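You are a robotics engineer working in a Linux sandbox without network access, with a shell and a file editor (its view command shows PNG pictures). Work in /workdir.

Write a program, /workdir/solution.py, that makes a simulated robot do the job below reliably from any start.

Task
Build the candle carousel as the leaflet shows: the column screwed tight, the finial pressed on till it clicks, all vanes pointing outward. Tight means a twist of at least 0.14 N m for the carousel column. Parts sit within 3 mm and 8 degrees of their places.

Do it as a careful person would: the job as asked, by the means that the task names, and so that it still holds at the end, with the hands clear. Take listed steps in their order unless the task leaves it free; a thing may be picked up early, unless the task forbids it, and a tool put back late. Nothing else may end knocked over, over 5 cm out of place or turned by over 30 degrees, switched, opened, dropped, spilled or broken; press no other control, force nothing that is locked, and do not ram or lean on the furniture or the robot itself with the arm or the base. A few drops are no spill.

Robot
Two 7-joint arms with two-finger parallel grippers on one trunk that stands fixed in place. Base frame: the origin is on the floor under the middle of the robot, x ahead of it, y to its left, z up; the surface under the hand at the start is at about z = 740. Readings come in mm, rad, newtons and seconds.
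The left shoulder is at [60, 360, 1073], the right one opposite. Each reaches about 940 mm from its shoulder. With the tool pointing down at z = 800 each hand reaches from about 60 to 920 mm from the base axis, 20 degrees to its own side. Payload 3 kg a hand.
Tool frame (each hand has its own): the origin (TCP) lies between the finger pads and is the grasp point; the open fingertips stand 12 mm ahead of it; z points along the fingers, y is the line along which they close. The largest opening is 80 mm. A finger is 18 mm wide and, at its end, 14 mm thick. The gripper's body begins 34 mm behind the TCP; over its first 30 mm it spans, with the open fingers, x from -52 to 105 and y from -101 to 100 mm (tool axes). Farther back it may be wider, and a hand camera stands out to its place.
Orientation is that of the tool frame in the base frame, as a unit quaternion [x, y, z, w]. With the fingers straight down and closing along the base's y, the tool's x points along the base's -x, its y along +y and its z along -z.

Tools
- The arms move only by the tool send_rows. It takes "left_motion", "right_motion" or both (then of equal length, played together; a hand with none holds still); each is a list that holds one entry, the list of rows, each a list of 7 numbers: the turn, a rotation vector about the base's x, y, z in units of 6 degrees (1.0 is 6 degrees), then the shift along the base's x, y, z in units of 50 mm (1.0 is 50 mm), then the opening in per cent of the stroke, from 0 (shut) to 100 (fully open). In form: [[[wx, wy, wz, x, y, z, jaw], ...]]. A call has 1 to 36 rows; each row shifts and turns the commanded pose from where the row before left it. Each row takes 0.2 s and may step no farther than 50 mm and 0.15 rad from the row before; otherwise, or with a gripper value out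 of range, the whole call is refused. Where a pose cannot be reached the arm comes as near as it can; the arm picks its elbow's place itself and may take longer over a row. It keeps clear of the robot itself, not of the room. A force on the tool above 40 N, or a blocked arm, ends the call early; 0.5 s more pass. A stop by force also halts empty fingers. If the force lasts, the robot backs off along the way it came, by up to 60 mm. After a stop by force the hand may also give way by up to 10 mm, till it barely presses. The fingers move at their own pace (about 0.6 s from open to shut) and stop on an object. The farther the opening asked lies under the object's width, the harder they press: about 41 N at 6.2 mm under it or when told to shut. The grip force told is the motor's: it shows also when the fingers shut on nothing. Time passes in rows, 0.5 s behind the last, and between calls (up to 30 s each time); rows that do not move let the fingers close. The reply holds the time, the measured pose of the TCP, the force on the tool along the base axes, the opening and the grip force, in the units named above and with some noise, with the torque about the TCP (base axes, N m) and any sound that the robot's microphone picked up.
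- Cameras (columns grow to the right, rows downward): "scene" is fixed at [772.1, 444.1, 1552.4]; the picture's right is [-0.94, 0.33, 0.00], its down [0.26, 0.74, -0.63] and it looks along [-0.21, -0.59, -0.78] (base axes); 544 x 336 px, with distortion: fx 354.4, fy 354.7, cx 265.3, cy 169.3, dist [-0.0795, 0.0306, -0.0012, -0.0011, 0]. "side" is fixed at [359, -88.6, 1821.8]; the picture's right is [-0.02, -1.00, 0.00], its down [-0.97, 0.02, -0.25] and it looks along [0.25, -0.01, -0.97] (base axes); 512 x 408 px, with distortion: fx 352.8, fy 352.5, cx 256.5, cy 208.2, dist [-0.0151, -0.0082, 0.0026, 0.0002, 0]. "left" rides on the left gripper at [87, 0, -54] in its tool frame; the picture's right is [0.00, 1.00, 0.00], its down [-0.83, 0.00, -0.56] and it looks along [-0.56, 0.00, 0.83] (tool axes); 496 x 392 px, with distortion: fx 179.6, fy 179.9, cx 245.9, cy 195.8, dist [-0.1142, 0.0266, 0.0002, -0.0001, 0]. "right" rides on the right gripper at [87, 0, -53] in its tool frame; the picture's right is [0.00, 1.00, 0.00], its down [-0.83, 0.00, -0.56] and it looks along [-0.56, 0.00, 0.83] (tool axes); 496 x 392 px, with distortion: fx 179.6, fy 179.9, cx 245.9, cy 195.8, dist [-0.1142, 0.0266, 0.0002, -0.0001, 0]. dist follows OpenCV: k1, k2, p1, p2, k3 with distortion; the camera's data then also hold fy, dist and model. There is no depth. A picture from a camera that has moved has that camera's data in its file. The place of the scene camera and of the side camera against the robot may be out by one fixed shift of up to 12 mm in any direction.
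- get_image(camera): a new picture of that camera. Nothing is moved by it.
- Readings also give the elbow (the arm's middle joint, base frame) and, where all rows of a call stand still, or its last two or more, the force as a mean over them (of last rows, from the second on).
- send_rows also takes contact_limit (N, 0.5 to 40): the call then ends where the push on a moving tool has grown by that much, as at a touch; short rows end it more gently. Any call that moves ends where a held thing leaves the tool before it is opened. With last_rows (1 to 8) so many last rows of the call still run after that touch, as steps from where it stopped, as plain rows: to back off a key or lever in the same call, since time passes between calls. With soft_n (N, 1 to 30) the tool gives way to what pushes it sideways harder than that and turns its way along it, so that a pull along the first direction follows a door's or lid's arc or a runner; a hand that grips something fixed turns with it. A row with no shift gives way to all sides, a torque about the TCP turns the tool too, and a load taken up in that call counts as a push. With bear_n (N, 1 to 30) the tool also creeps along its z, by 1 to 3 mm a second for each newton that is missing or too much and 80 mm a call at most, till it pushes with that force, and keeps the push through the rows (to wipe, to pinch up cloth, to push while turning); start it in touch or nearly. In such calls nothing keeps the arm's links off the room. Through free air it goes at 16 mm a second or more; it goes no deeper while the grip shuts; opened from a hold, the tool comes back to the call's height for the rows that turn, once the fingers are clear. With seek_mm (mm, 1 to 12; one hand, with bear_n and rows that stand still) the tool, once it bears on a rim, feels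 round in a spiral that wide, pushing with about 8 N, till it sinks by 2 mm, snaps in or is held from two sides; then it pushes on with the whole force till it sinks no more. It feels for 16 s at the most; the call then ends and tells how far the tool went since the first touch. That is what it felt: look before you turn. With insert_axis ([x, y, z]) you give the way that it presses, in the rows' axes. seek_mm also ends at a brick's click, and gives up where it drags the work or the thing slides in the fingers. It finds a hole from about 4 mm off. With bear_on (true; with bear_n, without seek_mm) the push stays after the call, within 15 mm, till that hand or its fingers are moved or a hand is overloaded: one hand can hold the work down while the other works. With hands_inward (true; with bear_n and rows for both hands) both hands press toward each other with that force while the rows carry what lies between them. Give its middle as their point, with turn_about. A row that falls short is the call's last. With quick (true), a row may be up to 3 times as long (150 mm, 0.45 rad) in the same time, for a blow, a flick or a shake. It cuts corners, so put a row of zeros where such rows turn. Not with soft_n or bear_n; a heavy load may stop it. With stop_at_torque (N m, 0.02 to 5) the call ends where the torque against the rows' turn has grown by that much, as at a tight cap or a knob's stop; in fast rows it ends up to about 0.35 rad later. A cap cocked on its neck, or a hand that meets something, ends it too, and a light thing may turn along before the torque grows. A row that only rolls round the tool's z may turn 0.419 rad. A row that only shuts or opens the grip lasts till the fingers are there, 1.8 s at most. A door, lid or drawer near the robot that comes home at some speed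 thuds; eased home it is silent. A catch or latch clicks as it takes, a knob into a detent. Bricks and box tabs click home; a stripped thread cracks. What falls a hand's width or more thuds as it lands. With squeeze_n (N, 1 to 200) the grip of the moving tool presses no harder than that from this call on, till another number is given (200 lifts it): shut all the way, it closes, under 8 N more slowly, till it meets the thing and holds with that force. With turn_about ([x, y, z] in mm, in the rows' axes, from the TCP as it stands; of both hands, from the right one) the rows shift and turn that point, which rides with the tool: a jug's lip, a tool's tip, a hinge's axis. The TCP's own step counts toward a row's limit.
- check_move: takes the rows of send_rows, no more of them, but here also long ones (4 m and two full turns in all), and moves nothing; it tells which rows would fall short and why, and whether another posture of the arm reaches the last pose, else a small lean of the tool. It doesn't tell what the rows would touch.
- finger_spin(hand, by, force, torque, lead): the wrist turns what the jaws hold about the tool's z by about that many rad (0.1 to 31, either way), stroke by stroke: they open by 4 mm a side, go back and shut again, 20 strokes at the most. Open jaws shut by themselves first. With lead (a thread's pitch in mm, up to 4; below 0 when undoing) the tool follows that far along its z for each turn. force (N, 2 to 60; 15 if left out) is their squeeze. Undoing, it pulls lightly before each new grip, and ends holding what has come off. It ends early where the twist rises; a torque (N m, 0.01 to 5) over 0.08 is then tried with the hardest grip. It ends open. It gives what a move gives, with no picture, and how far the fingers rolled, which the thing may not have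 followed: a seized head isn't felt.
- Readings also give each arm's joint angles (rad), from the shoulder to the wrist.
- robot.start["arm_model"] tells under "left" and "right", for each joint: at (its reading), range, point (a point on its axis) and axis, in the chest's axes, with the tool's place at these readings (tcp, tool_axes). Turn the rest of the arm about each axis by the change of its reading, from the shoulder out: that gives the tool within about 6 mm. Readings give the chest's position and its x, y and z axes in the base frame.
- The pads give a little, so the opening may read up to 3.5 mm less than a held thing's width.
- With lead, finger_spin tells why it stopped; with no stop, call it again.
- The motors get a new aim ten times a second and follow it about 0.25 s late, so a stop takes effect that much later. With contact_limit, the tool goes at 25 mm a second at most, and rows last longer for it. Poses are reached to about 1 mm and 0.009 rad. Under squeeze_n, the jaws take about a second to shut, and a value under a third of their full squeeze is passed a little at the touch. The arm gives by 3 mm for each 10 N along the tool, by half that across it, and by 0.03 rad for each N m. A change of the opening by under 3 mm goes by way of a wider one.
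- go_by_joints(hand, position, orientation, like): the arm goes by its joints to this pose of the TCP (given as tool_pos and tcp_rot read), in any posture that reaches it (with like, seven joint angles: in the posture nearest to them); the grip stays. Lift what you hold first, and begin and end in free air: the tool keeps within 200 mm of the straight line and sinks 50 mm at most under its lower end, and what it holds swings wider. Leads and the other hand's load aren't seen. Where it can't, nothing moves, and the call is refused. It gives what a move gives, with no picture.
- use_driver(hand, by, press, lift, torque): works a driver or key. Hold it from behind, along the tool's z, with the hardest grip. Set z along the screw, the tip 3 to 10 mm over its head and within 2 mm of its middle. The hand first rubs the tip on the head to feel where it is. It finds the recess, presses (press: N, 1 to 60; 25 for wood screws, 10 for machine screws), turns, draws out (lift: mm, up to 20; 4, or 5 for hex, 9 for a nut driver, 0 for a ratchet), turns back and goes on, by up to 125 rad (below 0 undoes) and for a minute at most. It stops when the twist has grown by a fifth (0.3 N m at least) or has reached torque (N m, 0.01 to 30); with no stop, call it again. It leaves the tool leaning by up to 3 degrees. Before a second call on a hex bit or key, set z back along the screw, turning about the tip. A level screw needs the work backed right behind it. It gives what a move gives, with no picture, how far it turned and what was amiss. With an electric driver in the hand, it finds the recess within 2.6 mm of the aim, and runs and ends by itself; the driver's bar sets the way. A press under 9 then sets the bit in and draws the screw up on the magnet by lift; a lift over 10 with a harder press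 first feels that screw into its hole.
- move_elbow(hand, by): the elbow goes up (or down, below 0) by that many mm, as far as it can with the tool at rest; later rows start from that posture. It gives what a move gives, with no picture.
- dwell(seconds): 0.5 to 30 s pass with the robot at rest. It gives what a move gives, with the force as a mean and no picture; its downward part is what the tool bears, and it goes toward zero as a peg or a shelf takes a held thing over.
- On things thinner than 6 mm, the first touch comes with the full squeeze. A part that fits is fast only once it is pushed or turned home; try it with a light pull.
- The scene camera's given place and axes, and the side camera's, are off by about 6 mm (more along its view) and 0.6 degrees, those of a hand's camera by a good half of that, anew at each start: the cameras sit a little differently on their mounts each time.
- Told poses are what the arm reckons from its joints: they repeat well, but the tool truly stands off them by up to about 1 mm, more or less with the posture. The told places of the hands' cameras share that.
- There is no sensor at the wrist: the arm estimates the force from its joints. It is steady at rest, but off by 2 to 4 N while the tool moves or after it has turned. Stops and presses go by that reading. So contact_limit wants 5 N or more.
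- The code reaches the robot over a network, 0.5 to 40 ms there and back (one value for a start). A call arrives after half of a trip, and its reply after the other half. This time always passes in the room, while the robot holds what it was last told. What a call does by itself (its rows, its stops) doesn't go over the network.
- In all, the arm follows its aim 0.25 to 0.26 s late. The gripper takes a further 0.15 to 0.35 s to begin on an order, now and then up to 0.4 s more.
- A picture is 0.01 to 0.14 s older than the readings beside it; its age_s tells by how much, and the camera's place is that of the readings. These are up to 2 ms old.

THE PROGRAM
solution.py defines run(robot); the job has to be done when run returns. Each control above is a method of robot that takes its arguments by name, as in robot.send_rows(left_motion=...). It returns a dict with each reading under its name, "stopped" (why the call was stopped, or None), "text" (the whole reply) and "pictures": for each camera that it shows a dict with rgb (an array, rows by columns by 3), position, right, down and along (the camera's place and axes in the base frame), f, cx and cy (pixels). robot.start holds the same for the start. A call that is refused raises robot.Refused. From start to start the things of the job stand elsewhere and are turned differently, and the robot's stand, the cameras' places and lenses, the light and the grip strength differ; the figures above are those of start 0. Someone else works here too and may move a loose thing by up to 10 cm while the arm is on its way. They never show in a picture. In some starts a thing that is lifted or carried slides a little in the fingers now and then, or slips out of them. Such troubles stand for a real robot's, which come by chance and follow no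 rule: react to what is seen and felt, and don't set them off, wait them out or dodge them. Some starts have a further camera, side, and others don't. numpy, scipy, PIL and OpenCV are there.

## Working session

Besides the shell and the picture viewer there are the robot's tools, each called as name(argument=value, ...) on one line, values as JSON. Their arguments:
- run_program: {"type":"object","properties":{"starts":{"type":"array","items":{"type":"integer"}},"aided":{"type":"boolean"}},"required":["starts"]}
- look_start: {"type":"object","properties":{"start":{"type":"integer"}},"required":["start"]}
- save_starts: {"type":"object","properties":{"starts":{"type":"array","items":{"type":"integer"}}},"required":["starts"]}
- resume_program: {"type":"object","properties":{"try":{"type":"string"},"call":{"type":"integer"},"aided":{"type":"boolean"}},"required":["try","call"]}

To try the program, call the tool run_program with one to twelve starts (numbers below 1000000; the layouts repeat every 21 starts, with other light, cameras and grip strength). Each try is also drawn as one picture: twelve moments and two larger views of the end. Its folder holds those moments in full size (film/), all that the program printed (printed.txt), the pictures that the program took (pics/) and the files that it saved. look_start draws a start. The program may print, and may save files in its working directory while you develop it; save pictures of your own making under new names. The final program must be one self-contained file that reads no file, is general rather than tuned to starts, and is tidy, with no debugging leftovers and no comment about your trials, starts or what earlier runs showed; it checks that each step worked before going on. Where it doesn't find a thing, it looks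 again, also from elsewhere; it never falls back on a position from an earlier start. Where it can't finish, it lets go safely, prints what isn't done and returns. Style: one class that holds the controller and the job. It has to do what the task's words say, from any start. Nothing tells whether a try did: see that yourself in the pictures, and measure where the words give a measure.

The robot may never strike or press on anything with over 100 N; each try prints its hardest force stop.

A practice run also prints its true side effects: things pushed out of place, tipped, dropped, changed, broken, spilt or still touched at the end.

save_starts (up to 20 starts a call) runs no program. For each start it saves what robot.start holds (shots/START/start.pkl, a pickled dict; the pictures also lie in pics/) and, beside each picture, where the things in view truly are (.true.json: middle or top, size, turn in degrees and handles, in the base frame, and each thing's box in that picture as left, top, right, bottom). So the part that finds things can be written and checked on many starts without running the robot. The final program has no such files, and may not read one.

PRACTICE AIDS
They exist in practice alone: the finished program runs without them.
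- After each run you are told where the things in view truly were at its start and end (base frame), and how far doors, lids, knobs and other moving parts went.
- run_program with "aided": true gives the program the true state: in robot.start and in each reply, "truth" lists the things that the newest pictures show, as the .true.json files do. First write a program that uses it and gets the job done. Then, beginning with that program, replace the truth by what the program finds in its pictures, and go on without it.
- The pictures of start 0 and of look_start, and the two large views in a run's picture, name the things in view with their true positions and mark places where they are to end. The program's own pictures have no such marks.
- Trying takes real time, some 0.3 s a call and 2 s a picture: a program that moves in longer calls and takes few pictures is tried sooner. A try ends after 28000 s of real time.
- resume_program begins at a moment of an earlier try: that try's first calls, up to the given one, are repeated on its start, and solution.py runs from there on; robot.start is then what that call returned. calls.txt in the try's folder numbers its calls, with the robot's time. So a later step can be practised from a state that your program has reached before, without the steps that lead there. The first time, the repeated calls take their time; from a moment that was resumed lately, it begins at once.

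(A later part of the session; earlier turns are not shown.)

```bash
cd /workdir && cat src/40_find* src/50_handle*
```

```text
    # --------------------------------------------------- knowing where things are

    def riders(self, thing):
        """The parts that are mounted on a thing, and those on them."""
        direct = [place.thing for place in self.places if place.thing and place.on.thing is thing]
        return direct + [rider for part in direct for rider in self.riders(part)]

    def shove(self, thing, pose):
        """Note a thing's new pose, for all that it bears and for the hand that holds it."""
        change = pose @ inverse(thing.pose)
        for part in [thing] + self.riders(thing):
            part.pose = change @ part.pose
        for hand in HANDS:
            if self.held[hand] is thing:
                thing.hold = inverse(pose) @ self.pose(hand)

    def loose(self, *kinds):
        mounted = [place.thing for place in self.places]
        return [thing for thing in without(self.things, *mounted) if any(thing.kind is kind for kind in kinds)]

    def slack(self, thing):
        """How a thing that lies still may be off its believed pose."""
        if any(thing is held for held in self.held.values()):
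            return FREE
        if thing.tumbled:
            return UPRIGHT if thing.kind.fold != 1 and thing.pose[2, 2] > 0.9999 else FREE
        mounted = any(place.thing is thing for place in self.places)
        if mounted and thing.kind is COLUMN and not self.tight:
            return UPRIGHT
        return ROCKING if thing.kind is VANE or (mounted and thing.kind is HUB) else RESTING

    def glimpse(self, thing, views, slack):
        """Refine a thing's pose; returns whether it is there, in the last view too."""
        before = thing.pose
        self.fit(thing, views, slack)
        score = min(self.judge(thing, views).score, self.judge(thing, views[-1:]).score + 0.1)
        found, thing.pose = thing.pose, before
        if score > PLAUSIBLE:
            self.shove(thing, found)
        return score > PLAUSIBLE

    def locate(self, thing, views, slack):
        if not self.glimpse(thing, views, slack):
            thing.score = 0.0
            raise RuntimeError(f"the {thing.kind.name} isn't where it was")

    def orient(self, thing, views, most=180):
        """Turn a round thing, by so many degrees at most, until its openings and what it bears agree with the views."""
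        start, riders = thing.pose, [part for part in self.riders(thing) if part.kind is HOLDER or part.kind is VANE]
        views = sorted(views, key=lambda view: -len(self.edges(thing, view).points))[:3]

        def agreement(angle):
            self.shove(thing, start @ turn(Z * angle))
            return (self.judge(thing, views).marks + sum(self.judge(part, views).colour for part in riders)
                    - 0.02 * abs(angle))

        most = min(most, 180 if riders else 180 // thing.kind.fold)
        self.shove(thing, start @ turn(Z * max(deg(np.arange(-most, most, 3)), key=agreement)))
        self.glimpse(thing, sorted(views, key=lambda view: self.judge(thing, [view]).score), self.slack(thing))

    def overview(self, twist):
        views = []
        for hand, x, y, yaw in STATIONS:
            self.park(OTHER[hand])
            goal = viewpoint(np.array([x, y, 1130.0]), 0, deg(yaw) + twist, deg(68))
            for joints in self.postures(hand, goal)[:1]:
                self.travel(hand, goal, joints, floor=1030)
                views.append(self.look(hand))
        return views

    def lacking(self, kind):
        """How many parts of a kind are still to be found."""
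        wanted = sum(place.kind is kind and not place.thing for place in self.places) if kind.grasps else 1
        return wanted - len(self.loose(kind))

    def gather(self, kind, views):
        """Find the things of a kind that are lacking; failing that, note where they may be."""
        doubtful = []
        for tumbled in (False, True) if kind.grasps else (False,):
            misses = []
            while self.lacking(kind) > 0 and (thing := self.discover(kind, views, in_work_area, tumbled, misses)):
                self.things.append(thing)
            doubtful += misses
        for thing in sorted(doubtful, key=lambda thing: -thing.score):
            middles = [apply(other.pose, kind.middle) for other in [thing] + self.loose(kind)]
            if self.lacking(kind) > 0 and thing.score > 0.25 and np.sum(norm(middles - middles[0]) < 40) == 1:
                self.things.append(thing)

    def explain_clutter(self):
        known = KDTree(np.vstack([apply(thing.pose, thing.kind.skin)[:, :2] for thing in self.things]))
        self.clutter = self.clutter[known.query(self.clutter[:, :2])[0] > 30]

    def survey(self, twist=0.0):
        """Look over the whole table and find all the parts that aren't mounted yet."""
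        views = self.overview(twist)
        self.things = without(self.things, *self.loose(LEAFLET)) + [self.find_leaflet(views)]
        self.clutter = self.map_table(views)
        parts = HUB, COLUMN, HOLDER, TEALIGHT, FINIAL
        self.things = without(self.things, *self.loose(*parts, VANE))
        for kind in (BASE, RACK, *parts):
            self.gather(kind, views)
        if not self.base.thing:
            if not self.loose(BASE):
                raise RuntimeError("the base isn't in sight")
            self.square_cameras(views, self.loose(BASE, HUB, HOLDER, TEALIGHT))
            for thing in self.loose(BASE, RACK, *parts):
                self.fit(thing, views, FREE if thing.tumbled else RESTING)
                thing.score = self.judge(thing, views).score
            self.orient(self.loose(BASE)[0], views)
            self.base.thing = self.loose(BASE)[0]
        self.gather(VANE, views)
        self.explain_clutter()

    def peer(self, thing, earlier):
        """Look at a thing's place from close by, from another side than in the earlier views."""
        place = apply(thing.pose, thing.kind.middle)
        top = max(apply(part.pose, part.kind.corners)[:, 2].max() for part in [thing] + self.riders(thing))
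        distance = 190 + 1.2 * (top - place[2])
        hand = "left" if place[1] > 60 else "right"
        self.park(OTHER[hand])
        options, around = [], place + box([-20, 20], [-20, 20], [5])
        for yaw, elevation, farther in itertools.product(deg(np.arange(0, 360, 30)), deg([56, 72, 42]), (0, 70, 150)):
            tool = viewpoint(place, distance + farther, yaw, elevation)
            eye = (tool @ CAMERA_MOUNT)[:3, 3]
            alike = max([unit(eye - place) @ unit(view.pose[:3, 3] - place) for view in earlier], default=0)
            hidden = np.any([screened(apply(inverse(other.pose), eye), apply(inverse(other.pose), around), part, 0)
                             for other in without(self.things, thing, *self.riders(thing))
                             if norm(other.pose[:3, 3] - place) < 300 for part in other.kind.solids] + [around[:, 0] < 0], 0)
            options.append(Record(tool=tool, hover=tool, opening=self.opening(hand),
                                  cost=farther / 100 + abs(elevation - 1) + 12 * max(0, alike - 0.7) + 3 * hidden.mean()))
        option = self.choose(hand, options, self.obstacles(hand), margin=15)
        if not option:
            raise RuntimeError(f"there is no view of the {thing.kind.name}")
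        self.travel(hand, option.tool, option.joints, floor=top + 40)
        return self.look(hand)

    def search(self, thing):
        """Look for a thing round its last place, from ever more sides; returns the views, or None if it isn't there."""
        place, views, best = apply(thing.pose, thing.kind.middle), [self.peer(thing, [])], None

        def area(points):
            return (norm(points[..., :2] - place[:2]) < 190) & in_work_area(points)

        while len(views) < 4 and not (best and best.score > SURE):
            views.append(self.peer(thing, views))
            known, self.things = self.things, without(self.things, thing)
            same = Record(kind=thing.kind, pose=thing.pose, tumbled=thing.tumbled)
            self.fit(same, views, self.slack(thing))
            same.score = self.judge(same, views).score
            matches = [self.steadied(same, views) if same.tumbled else same] + ([best] if best else [])
            self.things = without(self.things, *self.riders(thing))
            for tumbled in (False, True) if thing.kind is not BASE else (False,):
                if max(match.score for match in matches) < SURE + 0.1:
                    matches += filter(None, [self.discover(thing.kind, views, area, tumbled, [])])
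            self.things = known
            best = max(matches, key=lambda match: match.score - 0.04 * match.tumbled)
        if best.score < PLAUSIBLE:
            return None
        if thing.kind is BASE:
            best.pose[:3, :3] = thing.pose[:3, :3]
        self.shove(thing, best.pose)
        thing.score, thing.tumbled = max(best.score, SURE), best.tumbled
        self.explain_clutter()
        return views

    def find_carousel(self):
        """Find the base again with all that is on it, and how it and the hub are turned."""
        views = self.search(self.base.thing)
        if not views:
            raise RuntimeError("the base isn't in sight")
        self.orient(self.base.thing, views)
        for place in self.places:
            if place.thing and place.kind is HUB:
                self.orient(place.thing, views)
        for place in reversed(self.places):
            if place.thing and place.thing.score < PLAUSIBLE:
                place.thing.score = 1.0
                if not self.riders(place.thing) and not self.sits(place, views, self.slack(place.thing)):
                    self.vacate(place)

    def audit(self):
        """Look the finished carousel over from several sides; what isn't seen in its place counts as loose."""
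        unseen = [place for place in self.places if not self.riders(place.thing)]
        hub, views = unseen[-1].on.thing, []
        while unseen and len(views) < 5:
            views.append(self.peer(hub, views))
            if len(views) > 1:
                self.orient(hub, views, most=30)
                unseen = [place for place in unseen if not any(self.sits(place, [view], HELD_DOWN) for view in views)]
        for place in unseen:
            self.vacate(place)
        return not unseen

    def sits(self, place, views, slack):
        return self.glimpse(place.thing, views, slack) and self.is_seated(place.thing, place)

    def vacate(self, place):
        place.thing.score, place.thing.tumbled, place.thing = 0.0, True, None
        place.on.thing.score = 0.0

    def verify(self, thing):
        """Look for a loose part whose pose is in doubt; one that isn't found is forgotten."""
        if thing.score < SURE and not self.search(thing):
            self.things = without(self.things, thing)
            return False
        return True

    def supply(self, kind):
        """The loose parts of a kind, each at a sure pose, the nearest to the base first."""
        for attempt in range(4):
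            if parts := list(filter(self.verify, self.loose(kind))):
                return sorted(parts, key=lambda thing: norm(thing.pose[:2, 3] - self.base.thing.pose[:2, 3]))
            if attempt < 3:
                self.survey(twist=0.5 * attempt)
        raise RuntimeError(f"no {kind.name} is in sight")

    # ---------------------------------------------------------------- handling

    def glance(self, hand, *offsets):
        """Pictures from where the hand is and from the offsets (tool axes) that are free."""
        start, points, views = self.aim[hand], self.obstacles(hand), [self.look(hand)]
        for offset in offsets:
            goal = start @ shift(offset)
            joints = self.solve(hand, goal, self.joints(hand))
            if (joints is not None and self.arm_gap(hand, joints, points) > 0
                    and min(gaps(goal, self.opening(hand), points, self.load(hand))) > 3):
                self.line(hand, goal)
                views.append(self.look(hand))
        return views

    def hands_near(self, thing):
        return sorted(HANDS, key=lambda hand: norm(thing.pose[:3, 3] - self.shoulder(hand)))

    def grasp_options(self, thing, grasps):
        options = []
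        for grasp in grasps:
            tool = thing.pose @ grasp.pose
            options.append(Record(grasp=grasp, tool=tool, hover=tool @ shift(0, 0, -55), opening=grasp.opening,
                                  cost=grasp.cost + np.arccos(np.clip(-tool[2, 2], -1, 1))))
        return options

    def close_in(self, hand, thing, grasp):
        """From the hover, measure a thing and bring the fingers round it; returns how the hand is off the grasp.

        Returns None where the thing has shifted meanwhile.
        """
        slack = self.slack(thing)
        views = self.glance(hand, *([(0, 35, -10), (0, -35, -10)] if thing.tumbled or slack is FREE else []))
        self.locate(thing, views, slack)
        if not self.held[OTHER[hand]] and self.try_reversed(thing, views, slack):
            raise RuntimeError(f"the {thing.kind.name} lies the other way round")
        self.line(hand, thing.pose @ grasp.pose @ shift(0, 0, -45))
        touched = self.line(hand, thing.pose @ grasp.pose @ shift(0, 0, -4), 25, contact_limit=7)
        for _ in range(3):
            touched = self.line(hand, thing.pose @ grasp.pose, 8, contact_limit=7) or touched
            views.append(self.look(hand))
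            if not self.glimpse(thing, views, slack):
                return None
            off = inverse(thing.pose @ grasp.pose) @ self.pose(hand)
            if np.all(np.abs(off[:3, 3]) < [1.2, 1.5, 1.5]) or (touched and abs(off[1, 3]) > 3):
                break
        return off if norm(off[:3, 3]) < 4 else None

    def take(self, hand, thing, option):
        """Go to a thing and grip it."""
        grasp = option.grasp
        self.grip(hand, grasp.opening)
        self.travel(hand, option.hover, option.joints)
        self.busy[hand] = True
        for _ in range(2):
            if (off := self.close_in(hand, thing, grasp)) is not None:
                break
            self.line(hand, self.aim[hand] @ shift(0, 0, -55), 100)
        else:
            thing.score = 0.0
            raise RuntimeError(f"the fingers don't get round the {thing.kind.name}")
        self.grip(hand, 0, squeeze=15 if grasp.role == "pinch" else 200)
        if grasp.role == "pinch":
            grasp.width = self.opening(hand)
        if not grasp.width - 6 < self.opening(hand) < grasp.width + 6:
            thing.score = 0.0
            raise RuntimeError(f"the grip on the {thing.kind.name} is {self.opening(hand):.0f} mm wide")
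        thing.grasp = grasp
        thing.hold = grasp.pose @ shift(off[0, 3], 0, off[2, 3]) @ turn(Y * np.arcsin(off[0, 2]))
        self.held[hand], self.held[OTHER[hand]] = thing, None

    def lose(self, hand):
        thing, self.held[hand] = self.held[hand], None
        thing.pose = shift(0, 0, TABLE - apply(thing.pose, thing.kind.corners)[:, 2].min()) @ thing.pose
        thing.score, thing.tumbled = 0.0, True
        return thing

    def check_hold(self, hand):
        """See that the hand still holds its thing, and whether that has slid or turned in the fingers."""
        thing, view = self.held[hand], self.look(hand)
        if self.opening(hand) < 0.6 * thing.grasp.width:
            raise RuntimeError(f"the {self.lose(hand).kind.name} slipped out")
        before = view.tool @ inverse(thing.hold)

        def match(way, length, slack, handicap):
            thing.pose = shift(way * length) @ before
            self.fit(thing, [view], slack, axes=frame(np.zeros(3), way, view.tool[:3, 1])[:3, :3])
            return self.judge(thing, [view]).score - handicap, thing.pose

        ahead, across = view.tool[:3, 2], view.tool[:3, 1]
        matches = [match(ahead, 0, [0.15, 0.1, 0.1, 0.003, 0.003, 0.003], 0)]
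        for slack, handicap in (([0.15, 0.1, 4, 0.003, 0.003, 0.003], 0.05), ([0.5, 0.1, 4, 0.003, 0.2, 0.003], 0.1)):
            if max(score for score, _ in matches) < 0.8:
                matches += [match(way, length, slack, handicap) for length in (0, 3, 6, 9)
                            for way in (ahead, unit(across * across[2] - Z))]
        score, thing.pose = max(matches, key=lambda pair: pair[0])
        edges = self.edges(thing, view)
        believed = edges.outline.sum() > 20 and score > PLAUSIBLE * min(1, 1.8 * edges.outline.sum() / edges.expected)
        thing.pose = self.pose(hand) @ inverse(inverse(thing.pose) @ view.tool if believed else thing.hold)
        self.shove(thing, thing.pose)

    def pick(self, hand, thing, option):
        self.park(OTHER[hand])
        self.take(hand, thing, option)
        if self.line(hand, shift(0, 0, 25) @ self.aim[hand], 40, contact_limit=15):
            self.let_go(hand, 5)
            thing.score = 0.0
            raise RuntimeError(f"the {thing.kind.name} is caught")

    def let_go(self, hand, play, back=55):
        """Stop pressing, open the fingers by play on each side, and draw back."""
        if norm(self.pose(hand)[:3, 3] - self.aim[hand][:3, 3]) > 1:
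            self.line(hand, self.pose(hand), 20)
        self.held[hand] = None
        self.grip(hand, min(80, self.opening(hand) + 2 + 2 * play))
        self.line(hand, self.aim[hand] @ shift(0, 0, -back), 100)
        self.busy[hand] = False

    def put_down(self, hand):
        """Lay what the hand holds on a free spot, in its usual way of resting if that can be."""
        thing = self.held[hand]
        as_held = frame(np.zeros(3), thing.pose[:3, 2], thing.pose[:3, 1])
        options = []
        for cost, attitude in [(0, rest) for rest in thing.kind.rests[:2]] + [(4, as_held)]:
            middle, bottom = apply(attitude, thing.kind.middle), apply(attitude, thing.kind.corners)[:, 2].min()
            for (crowding, spot), yaw in itertools.product(self.free_spots(), deg(np.arange(0, 360, 30))):
                tool = shift(spot) @ turn(Z * yaw) @ shift(-middle[0], -middle[1], 2 - bottom) @ attitude @ thing.hold
                options.append(Record(tool=tool, hover=shift(0, 0, 25) @ tool, opening=self.opening(hand) + 12,
                                      tumbled=cost > 0, cost=cost + crowding + norm(spot - self.aim[hand][:3, 3]) / 500))
        self.park(OTHER[hand])
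        option = self.choose(hand, options, self.obstacles(hand))
        if not option:
            raise RuntimeError(f"there is no place to put the {thing.kind.name} down")
        self.travel(hand, option.hover, option.joints)
        self.line(hand, shift(0, 0, -5) @ option.tool, 15, contact_limit=6)
        self.let_go(hand, 5)
        thing.score, thing.tumbled = 0.0, option.tumbled

    def set_aside(self, thing):
        """Move a thing, gripped in any way by either hand, to where it can be taken properly; False if none gets at it."""
        for _ in range(4 if thing.kind is VANE else 1):
            options = self.grasp_options(thing, pinches(thing.pose, self.random) if thing.kind is VANE else thing.kind.grasps)
            for hand in self.hands_near(thing):
                if option := self.choose(hand, options, self.obstacles(hand, alone=True)):
                    self.pick(hand, thing, option)
                    self.put_down(hand)
                    return True
        return False

    def pass_on(self, giver, role):
        """Hand the held thing to the other hand, low over a free part of the table."""
        thing, taker = self.held[giver], OTHER[giver]
        options, spots = [], self.free_spots()
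        for grasp in fitting(thing.kind, thing.hold, self.opening(giver), role):
            ways = {giver: thing.hold[:3, 2], taker: grasp.pose[:3, 2]}
            local = frame((thing.hold[:3, 3] + grasp.pose[:3, 3]) / 2, ways["left"] - ways["right"],
                          ways["left"] + ways["right"] + 0.01 * thing.hold[:3, 0])
            for (crowding, spot), height, yaw, roll in itertools.product(spots, (100, 135, 180), (0, -25, 25), (0, -30, 30)):
                pose = frame(spot + height * Z, bearing(deg(yaw - 90)), -Z) @ turn(Z * deg(roll)) @ inverse(local)
                tool, meeting = pose @ thing.hold, pose @ grasp.pose
                options.append(Record(tool=tool, hover=tool @ shift(0, 0, -75), opening=self.opening(giver),
                                      cost=crowding + height / 100 + abs(yaw) / 60 + abs(roll) / 60,
                                      taking=Record(grasp=grasp, tool=meeting, hover=meeting @ shift(0, 0, -65),
                                                    opening=grasp.opening, cost=0)))
        around = self.obstacles(taker, thing, alone=True)

        def taking(option):
            choice = self.choose(taker, [option.taking], around, margin=20)
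            return choice and choice.total

        option = self.choose(giver, options, self.obstacles(giver), taking, margin=20)
        if not option:
            raise RuntimeError(f"the hands find no place to pass the {thing.kind.name}")
        self.travel(giver, option.tool, option.posture)
        self.check_hold(giver)
        option = self.choose(taker, self.grasp_options(thing, [option.taking.grasp]), around)
        if not option:
            raise RuntimeError(f"the {thing.kind.name} has turned away from the {taker} hand")
        self.take(taker, thing, option)
        self.let_go(giver, 7, back=75)
```

```bash
cd /workdir && cat src/60_job* src/90_run* mk.py dev2.py tr.sh build.sh
```

```text
    # --------------------------------------------------------------------- job

    def list_places(self):
        """The leaflet's steps: which kind of part goes where on which other."""
        def add(kind, on, offset):
            self.places.append(Record(kind=kind, on=on, offset=offset, thing=None))
            return self.places[-1]

        for holder in [add(HOLDER, self.base, recess) for recess in RECESSES]:
            add(TEALIGHT, holder, shift(0, 0, 2))
        column = add(COLUMN, self.base, shift(0, 0, BASE_TOP))
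        hub = add(HUB, column, shift(0, 0, 117) @ turn(Z * deg(30)))
        add(FINIAL, hub, shift(0, 0, 36))
        for slot in SLOTS:
            add(VANE, hub, slot)

    def seat(self, place):
        return place.on.thing.pose @ place.offset

    def next_place(self):
        """The next empty place; for a vane the slot that points most to the left of the right arm's way."""
        empty = [place for place in self.places if not place.thing]
        if empty and empty[0].kind is VANE:
            way = bearing(heading(self.base.thing.pose[:3, 3] - self.shoulder("right")) + deg(120))
            return max(empty, key=lambda place: self.seat(place)[:3, 0] @ way)
        return empty[0] if empty else None

    def seating(self, hand, place, hold, width):
        """The best way for a hand with this hold on a part to bring it to its place, or None."""
        options, kind = [], place.kind
        for yaw in np.linspace(0, 2 * np.pi, kind.fold or 18, endpoint=False):
            tool = self.seat(place) @ shift(0, 0, SEATS[kind.name].stop + 2) @ turn(Z * yaw) @ hold
            options.append(Record(yaw=yaw, tool=tool, hover=shift(0, 0, 50) @ tool, opening=width + 10, cost=0))
        beside = self.riders(place.on.thing) if kind is VANE else []
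        return self.choose(hand, options, self.obstacles(hand, *beside, *self.loose(kind), alone=True))

    def passes(self, hand, kind, hold, role):
        """The roles by which the hands must take a part over in turn before it can be mounted."""
        if kind is VANE and hand == "right":
            return [] if stands_in_hand(hold) else ["blade", "top"]
        return [] if role == "top" or kind is FINIAL else ["top"]

    def plan_pick(self, hand, thing, place, points):
        """The best grasp of a part from which the hands can go on to mount it, or None."""
        costs = {}

        def further(option):
            grasp = option.grasp
            if grasp.family not in costs:
                roles = self.passes(hand, thing.kind, grasp.pose, grasp.role)
                if roles:
                    costs[grasp.family] = len(roles) / 2 if fitting(thing.kind, grasp.pose, grasp.width, roles[0], 3.5) else None
                elif thing.kind is VANE:
                    costs[grasp.family] = 0
                else:
                    seating = self.seating(hand, place, grasp.pose, grasp.width)
                    costs[grasp.family] = seating and seating.total
            return costs[grasp.family]

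        roles = {"left": ["blade"], "right": ["top", "ends"]}[hand] if thing.kind is VANE else ["top", "side", "bottom"]
        grasps = [grasp for grasp in thing.kind.grasps if grasp.role in roles and (thing.kind is not COLUMN or grasp.cost == 0)]
        return self.choose(hand, self.grasp_options(thing, grasps), points, further)

    def make_room(self):
        """Set aside the vanes that the finished carousel would shut in."""
        finished = apply(self.base.thing.pose, FINISHED.skin)
        gone = self.loose(HOLDER, TEALIGHT, COLUMN, HUB, FINIAL)
        for thing in self.loose(VANE):
            if norm(thing.pose[:2, 3] - self.base.thing.pose[:2, 3]) > 330:
                continue
            points = np.vstack([self.obstacles("right", *gone, alone=True), finished])
            if not self.plan_pick("right", thing, None, points) and self.verify(thing):
                if not self.plan_pick("right", thing, None, points):
                    self.set_aside(thing)

    def fetch(self, parts, place):
        """Get one of the parts into a hand so that it can go to its place; returns that hand."""
        for thing in parts:
            plans = [(hand, plan) for hand in HANDS
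                     if (plan := self.plan_pick(hand, thing, place, self.obstacles(hand, alone=True)))]
            if plans:
                break
        else:
            if any(map(self.set_aside, parts)):
                raise RuntimeError(f"a {place.kind.name} had to be laid elsewhere first")
            for thing in parts:
                thing.score = 0.0
            raise RuntimeError(f"no hand gets at a {place.kind.name}")
        hand, plan = min(plans, key=lambda pair: pair[1].total)
        self.pick(hand, thing, plan)
        for role in self.passes(hand, thing.kind, thing.hold, plan.grasp.role):
            self.pass_on(hand, role)
            hand = OTHER[hand]
        self.park(OTHER[hand])
        return hand

    def is_seated(self, thing, place, loosely=False):
        """Whether a part is in its place, or loosely so: in it, but maybe not down. The column needn't be tight."""
        off = inverse(self.seat(place)) @ thing.pose
        gap, angle = (4, deg(14)) if loosely else (2.5, deg(7))
        high = SEATS[thing.kind.name].entry if loosely else 8 if thing.kind is COLUMN else gap
        turned = thing.kind is VANE and off[0, 0] < np.cos(angle)
        return norm(off[:2, 3]) < gap and -gap < off[2, 3] < high and off[2, 2] > np.cos(angle) and not turned

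    def sight(self, hand, place):
        """From above a place, measure how the part is held and where the thing stands that is to bear it."""
        thing, parent = self.held[hand], place.on.thing
        aside = 0 if thing.kind is VANE else -30
        views = self.glance(hand, (aside, 35, 0), (aside, -35, 0))
        self.check_hold(hand)
        if thing.kind is VANE and not stands_in_hand(thing.hold):
            raise RuntimeError("the vane has slid too far in the fingers")
        if thing.kind is VANE:
            self.orient(parent, views, most=18)
        self.locate(parent, views, ROCKING if parent.kind is HUB or parent.kind is COLUMN else RESTING)

    def insert(self, hand, place):
        """Bring the held part over its place and lower it in; after a miss, feel beside, and now and then measure anew."""
        thing, seat = self.held[hand], SEATS[place.kind.name]
        option = self.seating(hand, place, thing.hold, thing.grasp.width)
        if not option:
            raise RuntimeError(f"the {thing.kind.name} can't be brought to its place")
        self.travel(hand, option.hover, option.joints)
        axes = frame(np.zeros(3), Z, option.tool[:3, 1])[:3, :2]

        def goal(height, probe=(0, 0)):
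            return shift(axes @ probe) @ self.seat(place) @ shift(0, 0, height) @ turn(Z * option.yaw) @ thing.hold

        def height():
            return apply(inverse(self.seat(place)), thing.pose[:3, 3])[2]

        def enters(probe):
            self.sounds = ""
            for force in (seat.force, seat.force + 5):
                self.line(hand, goal(seat.stop - 1 - force / 3, probe), 12, contact_limit=force)
                self.check_hold(hand)
                if "snap" in self.sounds:
                    return True
                if thing.kind is not FINIAL and not seat.stop + 3 < height() < seat.entry - 4.5:
                    break
            return height() < seat.inside

        misses = []
        for _ in range(3):
            self.sight(hand, place)
            self.line(hand, goal(50))
            self.line(hand, goal(seat.entry + 14), 60, contact_limit=8)
            clear, misses = seat.entry + 4, misses[3:]
            for _ in range(5):
                probe = likeliest(misses)
                self.settle(hand, goal(clear, probe), 25)
                if enters(probe):
                    return
                misses.append(difference(goal(height()), self.pose(hand))[0] @ axes)
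                clear = max(seat.entry + 4, height() + 5)
                self.line(hand, shift(0, 0, clear + 1 - height()) @ self.pose(hand), 25)
                self.check_hold(hand)
            self.line(hand, goal(50), 60)
        raise RuntimeError(f"the {thing.kind.name} doesn't go into its place")

    def roll(self, hand, angle, step, **options):
        count = int(np.ceil(abs(angle) / step))
        return count > 0 and self.rows(hand, [(self.aim[hand][:3, 2] * angle / count, np.zeros(3))] * count, **options)

    def screw(self, hand, place, free):
        """Turn the gripped column down until it is tight; for the first free rad it surely runs freely.

        The hand presses so that the base stays. When the column is home, the twist grows until the fingers slip and
        sink on it or the base turns along; either takes well over the twist that is asked for.
        """
        base, (low, high) = self.base.thing, self.model[hand]["range"][6]
        sense = np.sign(self.forward(hand, self.joints(hand))[2][6] @ self.aim[hand][:3, 2])

        def room(way):
            joint = self.joints(hand)[6]
            return max(0.0, (high - joint if way * sense > 0 else joint - low) - 0.5)

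        def press(depth):
            self.line(hand, shift(0, 0, self.pose(hand)[2, 3] - self.aim[hand][2, 3] - depth) @ self.aim[hand], 20)

        stalls = 0
        for _ in range(12):
            self.grip(hand, 0, squeeze=30)
            press(3.5 if free > 4 else 6)
            if free > 0.4:
                start = room(1)
                self.roll(hand, min(start, free), 0.25, stop_at_torque=0.4)
                free -= start - room(1)
            else:
                level, yaw = self.pose(hand)[2, 3], heading(base.pose[:3, 0])
                sunk = dragged = False
                while room(1) > 0.3 and not (sunk or dragged):
                    self.roll(hand, 0.3, 0.15)
                    level -= 0.3 * PITCH
                    self.orient(base, [self.look(hand)], most=24)
                    sunk, dragged = level - self.pose(hand)[2, 3] > 2, wrap(yaw - heading(base.pose[:3, 0])) > deg(7)
                stalls = stalls + sunk + 2 * dragged
            press(0)
            self.tight = stalls > 1
            if self.tight:
                return
            self.grip(hand, 40)
            self.roll(hand, -min(room(-1), 5.0), 0.41)
            self.glimpse(base, [self.look(hand)], RESTING)
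            middle = apply(self.seat(place), (112 + max(0, free + 5) * PITCH) * Z)
            self.settle(hand, shift(middle - self.aim[hand][:3, 3]) @ self.aim[hand], 20)
        raise RuntimeError("the column doesn't get tight")

    def regrip(self, thing):
        """Grip a part that stands in its place, in order to drive it home; returns the hand."""
        grasps = [grasp for grasp in thing.kind.grasps if grasp.role == "top" and (grasp.cost == 0 or thing.kind is VANE)]
        for hand in self.hands_near(thing):
            option = self.choose(hand, self.grasp_options(thing, grasps), self.obstacles(hand, alone=True))
            if option:
                self.park(OTHER[hand])
                self.take(hand, thing, option)
                self.held[hand] = None
                return hand
        raise RuntimeError(f"no hand gets at the {thing.kind.name}")

    def index_hub(self, hand, place):
        """With the vane just put in, turn the hub on by a slot and to the leaflet's angle, and let it come to rest."""
        hub, centre = place.on.thing, place.on.thing.pose[:3, 3]
        angle = wrap(heading(self.base.thing.pose[:3, 0]) + deg(30) - heading(hub.pose[:3, 0]), deg(60))
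        angle -= deg(60) if self.next_place() else 0
        self.line(hand, shift(0, 0, self.pose(hand)[2, 3] + 1 - self.aim[hand][2, 3]) @ self.aim[hand], 20)
        turns = [shift(centre) @ turn(Z * part) @ shift(-centre) for part in np.linspace(0, angle, 3 + int(abs(angle) / 0.1))]
        poses = [part @ self.aim[hand] for part in turns]
        self.rows(hand, [difference(*pair)[::-1] for pair in zip(poses, poses[1:])])
        self.shove(hub, turns[-1] @ hub.pose)
        self.grip(hand, self.opening(hand) + 4)
        self.call("dwell", seconds=2)

    def confirm(self, hand, place):
        """Let go of a part and see that it sits in its place; otherwise it counts as loose again."""
        self.let_go(hand, 2 if place.kind is VANE else 5)
        thing, parent, views = place.thing, place.on.thing, self.glance(hand, (-25, 35, 0))
        if place.kind is VANE:
            self.orient(parent, views, most=24)
        else:
            self.glimpse(parent if place.kind is FINIAL else self.base.thing, views, RESTING)
        if not self.sits(place, views, UPRIGHT if place.kind is COLUMN else ROCKING):
            self.vacate(place)
            raise RuntimeError(f"the {thing.kind.name} doesn't sit in its place")
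        if place.kind is COLUMN:
            self.tight = self.tight and thing.pose[2, 3] - self.seat(place)[2, 3] < 1.5
        if place.kind is not COLUMN or self.tight:
            self.shove(thing, shift(0, 0, self.seat(place)[2, 3] - thing.pose[2, 3]) @ thing.pose)

    def mount(self, place):
        """Put a part in this place, or go on with one that has got into a place already."""
        if place.kind is HUB and not self.tight:
            hand = self.regrip(place.on.thing)
            self.screw(hand, place.on, free=0)
            return self.confirm(hand, place.on)
        parts = self.supply(place.kind)
        for thing, entered in itertools.product(parts, self.places):
            if entered.kind is thing.kind and not entered.thing and self.is_seated(thing, entered, loosely=True):
                if self.is_seated(thing, entered):
                    return self.occupy(entered, thing)
                if thing.kind is VANE or thing.kind is FINIAL:
                    hand = self.regrip(thing)
                    self.line(hand, shift(0, 0, -15) @ self.aim[hand], 12, contact_limit=SEATS[thing.kind.name].force + 5)
                    self.occupy(entered, thing)
                    return self.confirm(hand, entered)
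        hand = self.fetch(parts, place)
        self.insert(hand, place)
        self.occupy(place, self.held[hand])
        self.held[hand] = None
        if place.kind is COLUMN:
            self.screw(hand, place, free=18)
        if place.kind is VANE:
            self.index_hub(hand, place)
        return self.confirm(hand, place)

    def occupy(self, place, thing):
        place.thing, thing.pose, thing.tumbled, thing.score = thing, self.seat(place), False, 1.0

    def recover(self):
        """Free both hands after a setback."""
        for hand in HANDS:
            if not self.held[hand] and self.busy[hand]:
                self.let_go(hand, 4)
        for hand in HANDS:
            if self.held[hand]:
                self.line(hand, shift(0, 0, 15) @ self.aim[hand], 40)
                self.put_down(hand)

    def work(self):
        """Go on with the job from whatever state it is in."""
        self.recover()
        if not self.base.thing:
            self.survey()
        if any(part.score < PLAUSIBLE for part in [self.base.thing] + self.riders(self.base.thing)):
            self.find_carousel()
        if not any(place.thing for place in self.places) and self.streak < 3:
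            self.make_room()
        while place := self.next_place():
            self.mount(place)
            self.streak = 0
        if not self.audit():
            raise RuntimeError("not all parts are seen in their places")

    def build(self):
        for hand in HANDS:
            self.calibrate(hand, self.develop(hand, self.robot.start["pictures"][hand]))
        self.list_places()
        for _ in range(SETBACKS):
            try:
                self.work()
                break
            except (RuntimeError, self.robot.Refused) as setback:
                print(f"Setback: {setback}.")
                self.streak += 1
        self.withdraw()
        undone = [place.kind.name for place in self.places if not place.thing] + ["tightening"] * (not self.tight)
        print("Not done: " + ", ".join(undone) + "." if undone else "The carousel is built.")

    def withdraw(self):
        """Leave both hands empty and clear of the work, as far as that can be."""
        for step in (self.recover, *(functools.partial(self.park, hand) for hand in HANDS)):
            try:
                step()
            except (RuntimeError, self.robot.Refused) as setback:
                print(f"Setback: {setback}.")


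def run(robot):
    Carousel(robot).build()
"""mk.py [-r RUN CALL] [-s 'stop expr'] [-n setbacks] [extra.py]: dev build"""
import sys,os,pickle,glob,base64,zlib
os.system('cd /workdir; cat src/[0-8]*.py > core.py')
a=sys.argv[1:]; out=open('/workdir/core.py').read()+open('/workdir/dev2.py').read()
while a:
    x=a.pop(0)
    if x=='-r':
        run,n=a.pop(0),int(a.pop(0)); S=pickle.load(open(sorted(glob.glob(f'/workdir/runs/{run}*/snaps.pkl'),key=len)[0],'rb'))
        out+='RESUME=(%d,%r)\n'%(n,base64.b64encode(zlib.compress(S[n])))
    elif x=='-s': out+='def STOP(s,place): return %s\n'%a.pop(0)
    elif x=='-n': out+='SETBACKS=%s\n'%a.pop(0)
    else: out+=open(x).read()
open('/workdir/solution.py','w').write(out); compile(out,'s','exec')

import pickle, time, traceback, io, base64, zlib
np.set_printoptions(precision=1, suppress=True, linewidth=200)
KINDS = {k.name: k for k in (BASE, HOLDER, TEALIGHT, COLUMN, HUB, FINIAL, VANE, RACK, LEAFLET)}
NAMES={'base':'carousel base','holder':'tealight holder','tealight':'tall tealight','hub':'vane hub','column':'carousel column','finial':'red finial','vane':'blue vane'}
CENTRE={'base':(0,0,18),'holder':(0,0,6.5),'tealight':(0,0,9.5),'hub':(0,0,22),'column':(0,0,70.5),'finial':(0,0,18.5),'vane':(30.5,0,20)}
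class _P(pickle.Pickler):
    def persistent_id(s, o): return o.name if isinstance(o, Record) and hasattr(o, 'solids') and hasattr(o, 'name') else None
class _U(pickle.Unpickler):
    def persistent_load(s, n): return KINDS[n]
def dumps(o): b = io.BytesIO(); _P(b).dump(o); return b.getvalue()
def loads(b): return _U(io.BytesIO(b)).load()
STATE = ('aim','jaw','camera','held','things','places','clutter','table','base','tight','model','busy','streak')
RESUME = None
class Dev(Carousel):
    def __init__(s, robot):
        s.log=[]; s.n=0; s.depth=0; s.out=open('trace.txt','w'); s.t0=time.time(); s.snaps={}; s.stack=[]
        if RESUME:
            s.n, blob = RESUME; st = loads(zlib.decompress(base64.b64decode(blob))); robot.start['arm_model'] = st['model']
        super().__init__(robot)
        if RESUME: vars(s).update(st)
    def say(s,*a): print('%4d %4.0f '%(s.n,s.now['clock'])+' '*s.depth+' '.join(map(str,a)),file=s.out,flush=True)
    def snap(s): return dumps({k:getattr(s,k) for k in STATE if hasattr(s,k)})
    def call(s, control, **a):
        try: r=super().call(control, **a); s.n+=1
        except s.robot.Refused as e:
            s.say('REFUSED',str(e)[:80],*([s.joints(a['hand']),np.array(a['like'])] if 'like' in a else [])); raise
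        pics={c:{**p,'rgb':None} for c,p in r['pictures'].items()} if control=='get_image' else {}
        s.log.append({**{k:v for k,v in r.items() if k!='text'},'n':s.n,'tag':'/'.join(s.stack) if pics else None,'control':control,'args':a,'pictures':pics,
                      'state':dumps({k:getattr(s,k) for k in STATE if k not in('clutter','table','model') and hasattr(s,k)}) if pics else None})
        if r['stopped'] or r.get('heard'):
            h=a.get('hand') or ('left' if 'left_motion' in a else 'right')
            s.say('!',control,(r['stopped'] or '')[:90],r.get('heard') or '',s.pose(h)[:3,3],'F',r[h+'_ft_force'])
        return r
    def terr(s,t):
        C=[x for x in s.now.get('truth',[]) if x['name']==NAMES.get(t.kind.name)]
        if not C: return ''
        p=apply(t.pose,CENTRE[t.kind.name]); x=min(C,key=lambda x:norm(p-x['centre']))
        return 'err %s tilt %.0f/%s'%(p-x['centre'],np.degrees(np.arccos(np.clip(t.pose[2,2],-1,1))),x.get('tilt'))
    def glimpse(s,t,views,slack):
        b=apply(t.pose,t.kind.middle); r=super().glimpse(t,views,slack)
        s.say('locate' if r else 'MISSED',t.kind.name,len(views),'%.2f/%.2f'%(s.judge(t,views).score,s.judge(t,views[-1:]).score),'moved',apply(t.pose,t.kind.middle)-b,s.terr(t)); return r
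    def roll(s,h,angle,*a,**k):
        z=s.pose(h)[2,3]; r=super().roll(h,angle,*a,**k)
        if angle>0: s.say('rolled %.1f z %.1f %+.1f'%(angle,s.pose(h)[2,3],s.pose(h)[2,3]-z),'F',s.now[h+'_ft_force'][2],'tz %.2f'%s.twist(h),[(x['centre'][2],x['yaw']) for x in s.now.get('truth',[]) if 'carousel' in x['name']])
        return r
    def look(s,h): s.last=super().look(h); return s.last
    def check_hold(s,h):
        t=s.held[h]
        try: super().check_hold(h)
        finally:
            view=s.last
            o=inverse(t.grasp.pose)@t.hold
            s.say('hold',h,'%.2f'%s.judge(t,[view]).score,'op',s.opening(h),'off',o[:3,3],np.degrees(difference(np.eye(4),o)[1]),s.terr(t))
    def calibrate(s,*a):
        if not RESUME: super().calibrate(*a)
    def list_places(s):
        if not RESUME: super().list_places()
    def make_room(s):
        if not RESUME: super().make_room()
    def save(s): pickle.dump(s.log,open('log.pkl','wb')); pickle.dump(s.snaps,open('snaps.pkl','wb'))
def _brief(x):
    if isinstance(x,str): return x
    if isinstance(x,Record) and hasattr(x,'grasp') and hasattr(x,'tool'): return '%s%s'%(getattr(x.grasp,'family',None) and x.grasp.family[:4] or (x.grasp.pose[:3,3].round(),round(x.grasp.width),round(x.opening)),'%.1f'%x.total)
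    if isinstance(x,Record) and hasattr(x,'kind'): return x.kind.name+(str(apply(x.pose,x.kind.middle).round().astype(int)) if hasattr(x,'pose') else '')
    return ''
def _trace(name):
    inner=getattr(Dev,name)
    def f(s,*a,**k):
        if name=='mount': s.snaps[s.n]=s.snap(); s.save()
        s.say(name,*map(_brief,a)); s.depth+=1; s.stack.append(name)
        try:
            if name=='mount' and STOP(s,a[0]): raise KeyboardInterrupt
            r=inner(s,*a,**k)
            if name=='survey': s.say(*['%s %.2f%s'%(_brief(t),t.score,'T'*getattr(t,'tumbled',0)) for t in s.things if t.score<.7 or t.kind is VANE])
            if name=='search': s.say('->',_brief(a[0]),r and len(r),'T'*a[0].tumbled,'%.2f'%a[0].score,s.terr(a[0]))
            return r
        except RuntimeError as e:
            if not hasattr(e,'told'): e.told=1; s.say('SETBACK',e)
            raise
        finally: s.depth-=1; s.stack.pop()
    setattr(Dev,name,f)
for _n in 'survey make_room mount search find_carousel take put_down set_aside pass_on insert screw regrip index_hub confirm audit'.split(): _trace(_n)
_settle=Dev.settle
def _s(s,h,goal,*a):
    _settle(s,h,goal,*a); s.say('settled',difference(s.pose(h),goal)[0])
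Dev.settle=_s
_line=Dev.line
def _l(s,h,goal,*a,**k):
    r=_line(s,h,goal,*a,**k)
    if 'contact_limit' in k and s.stack[-1:]==['insert'] and a and a[0]<20: s.say('pressed',r,'short',difference(goal,s.pose(h))[0],'z %.1f'%s.held[h].pose[2,3],'F',s.now[h+'_ft_force'])
    return r
Dev.line=_l
def STOP(s,place): return False
_print=print
def print(*a,**k):
    if k or not str(a[0]).startswith('Setback'): _print(*a,**k)
def run(robot):
    s=Dev(robot)
    try: s.build()
    except KeyboardInterrupt: print('stopped as planned')
    except Exception: print(traceback.format_exc()[-1200:])
    s.say('end, wall %.0f'%(time.time()-s.t0)); s.snaps[s.n]=s.snap(); s.save()
#!/bin/bash
# tr.sh run [grep pattern]: compact trace
for r in $(ls -d runs/$1/ 2>/dev/null || ls -d runs/$1*/); do echo "== $r"; sed -e 's/stopped in row \([0-9]*\) (\(left\|right\) hand): /r\1 /' -e 's/the force on the tool changed by as much as was asked.*  \[/TOUCH [/' -e 's/\([^ ]\)  */\1 /g' -e 's/\[ /[/g' $r/trace.txt | grep -v TOUCH | grep -E "${2:-.}" | cut -c1-${3:-170}; done
#!/bin/bash
cd /workdir; cat src/[0-8]*.py > core.py
if [ -n "$1" ]; then cat core.py dev.py "$@" > solution.py; else cat core.py src/9*.py > solution.py; fi
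python3 -m py_compile solution.py
```

```bash
cd /workdir && cp -r src bak/src_ctx6 && python3 mk.py -n 12 && wc -l solution.py
```

```text
1924 solution.py
```

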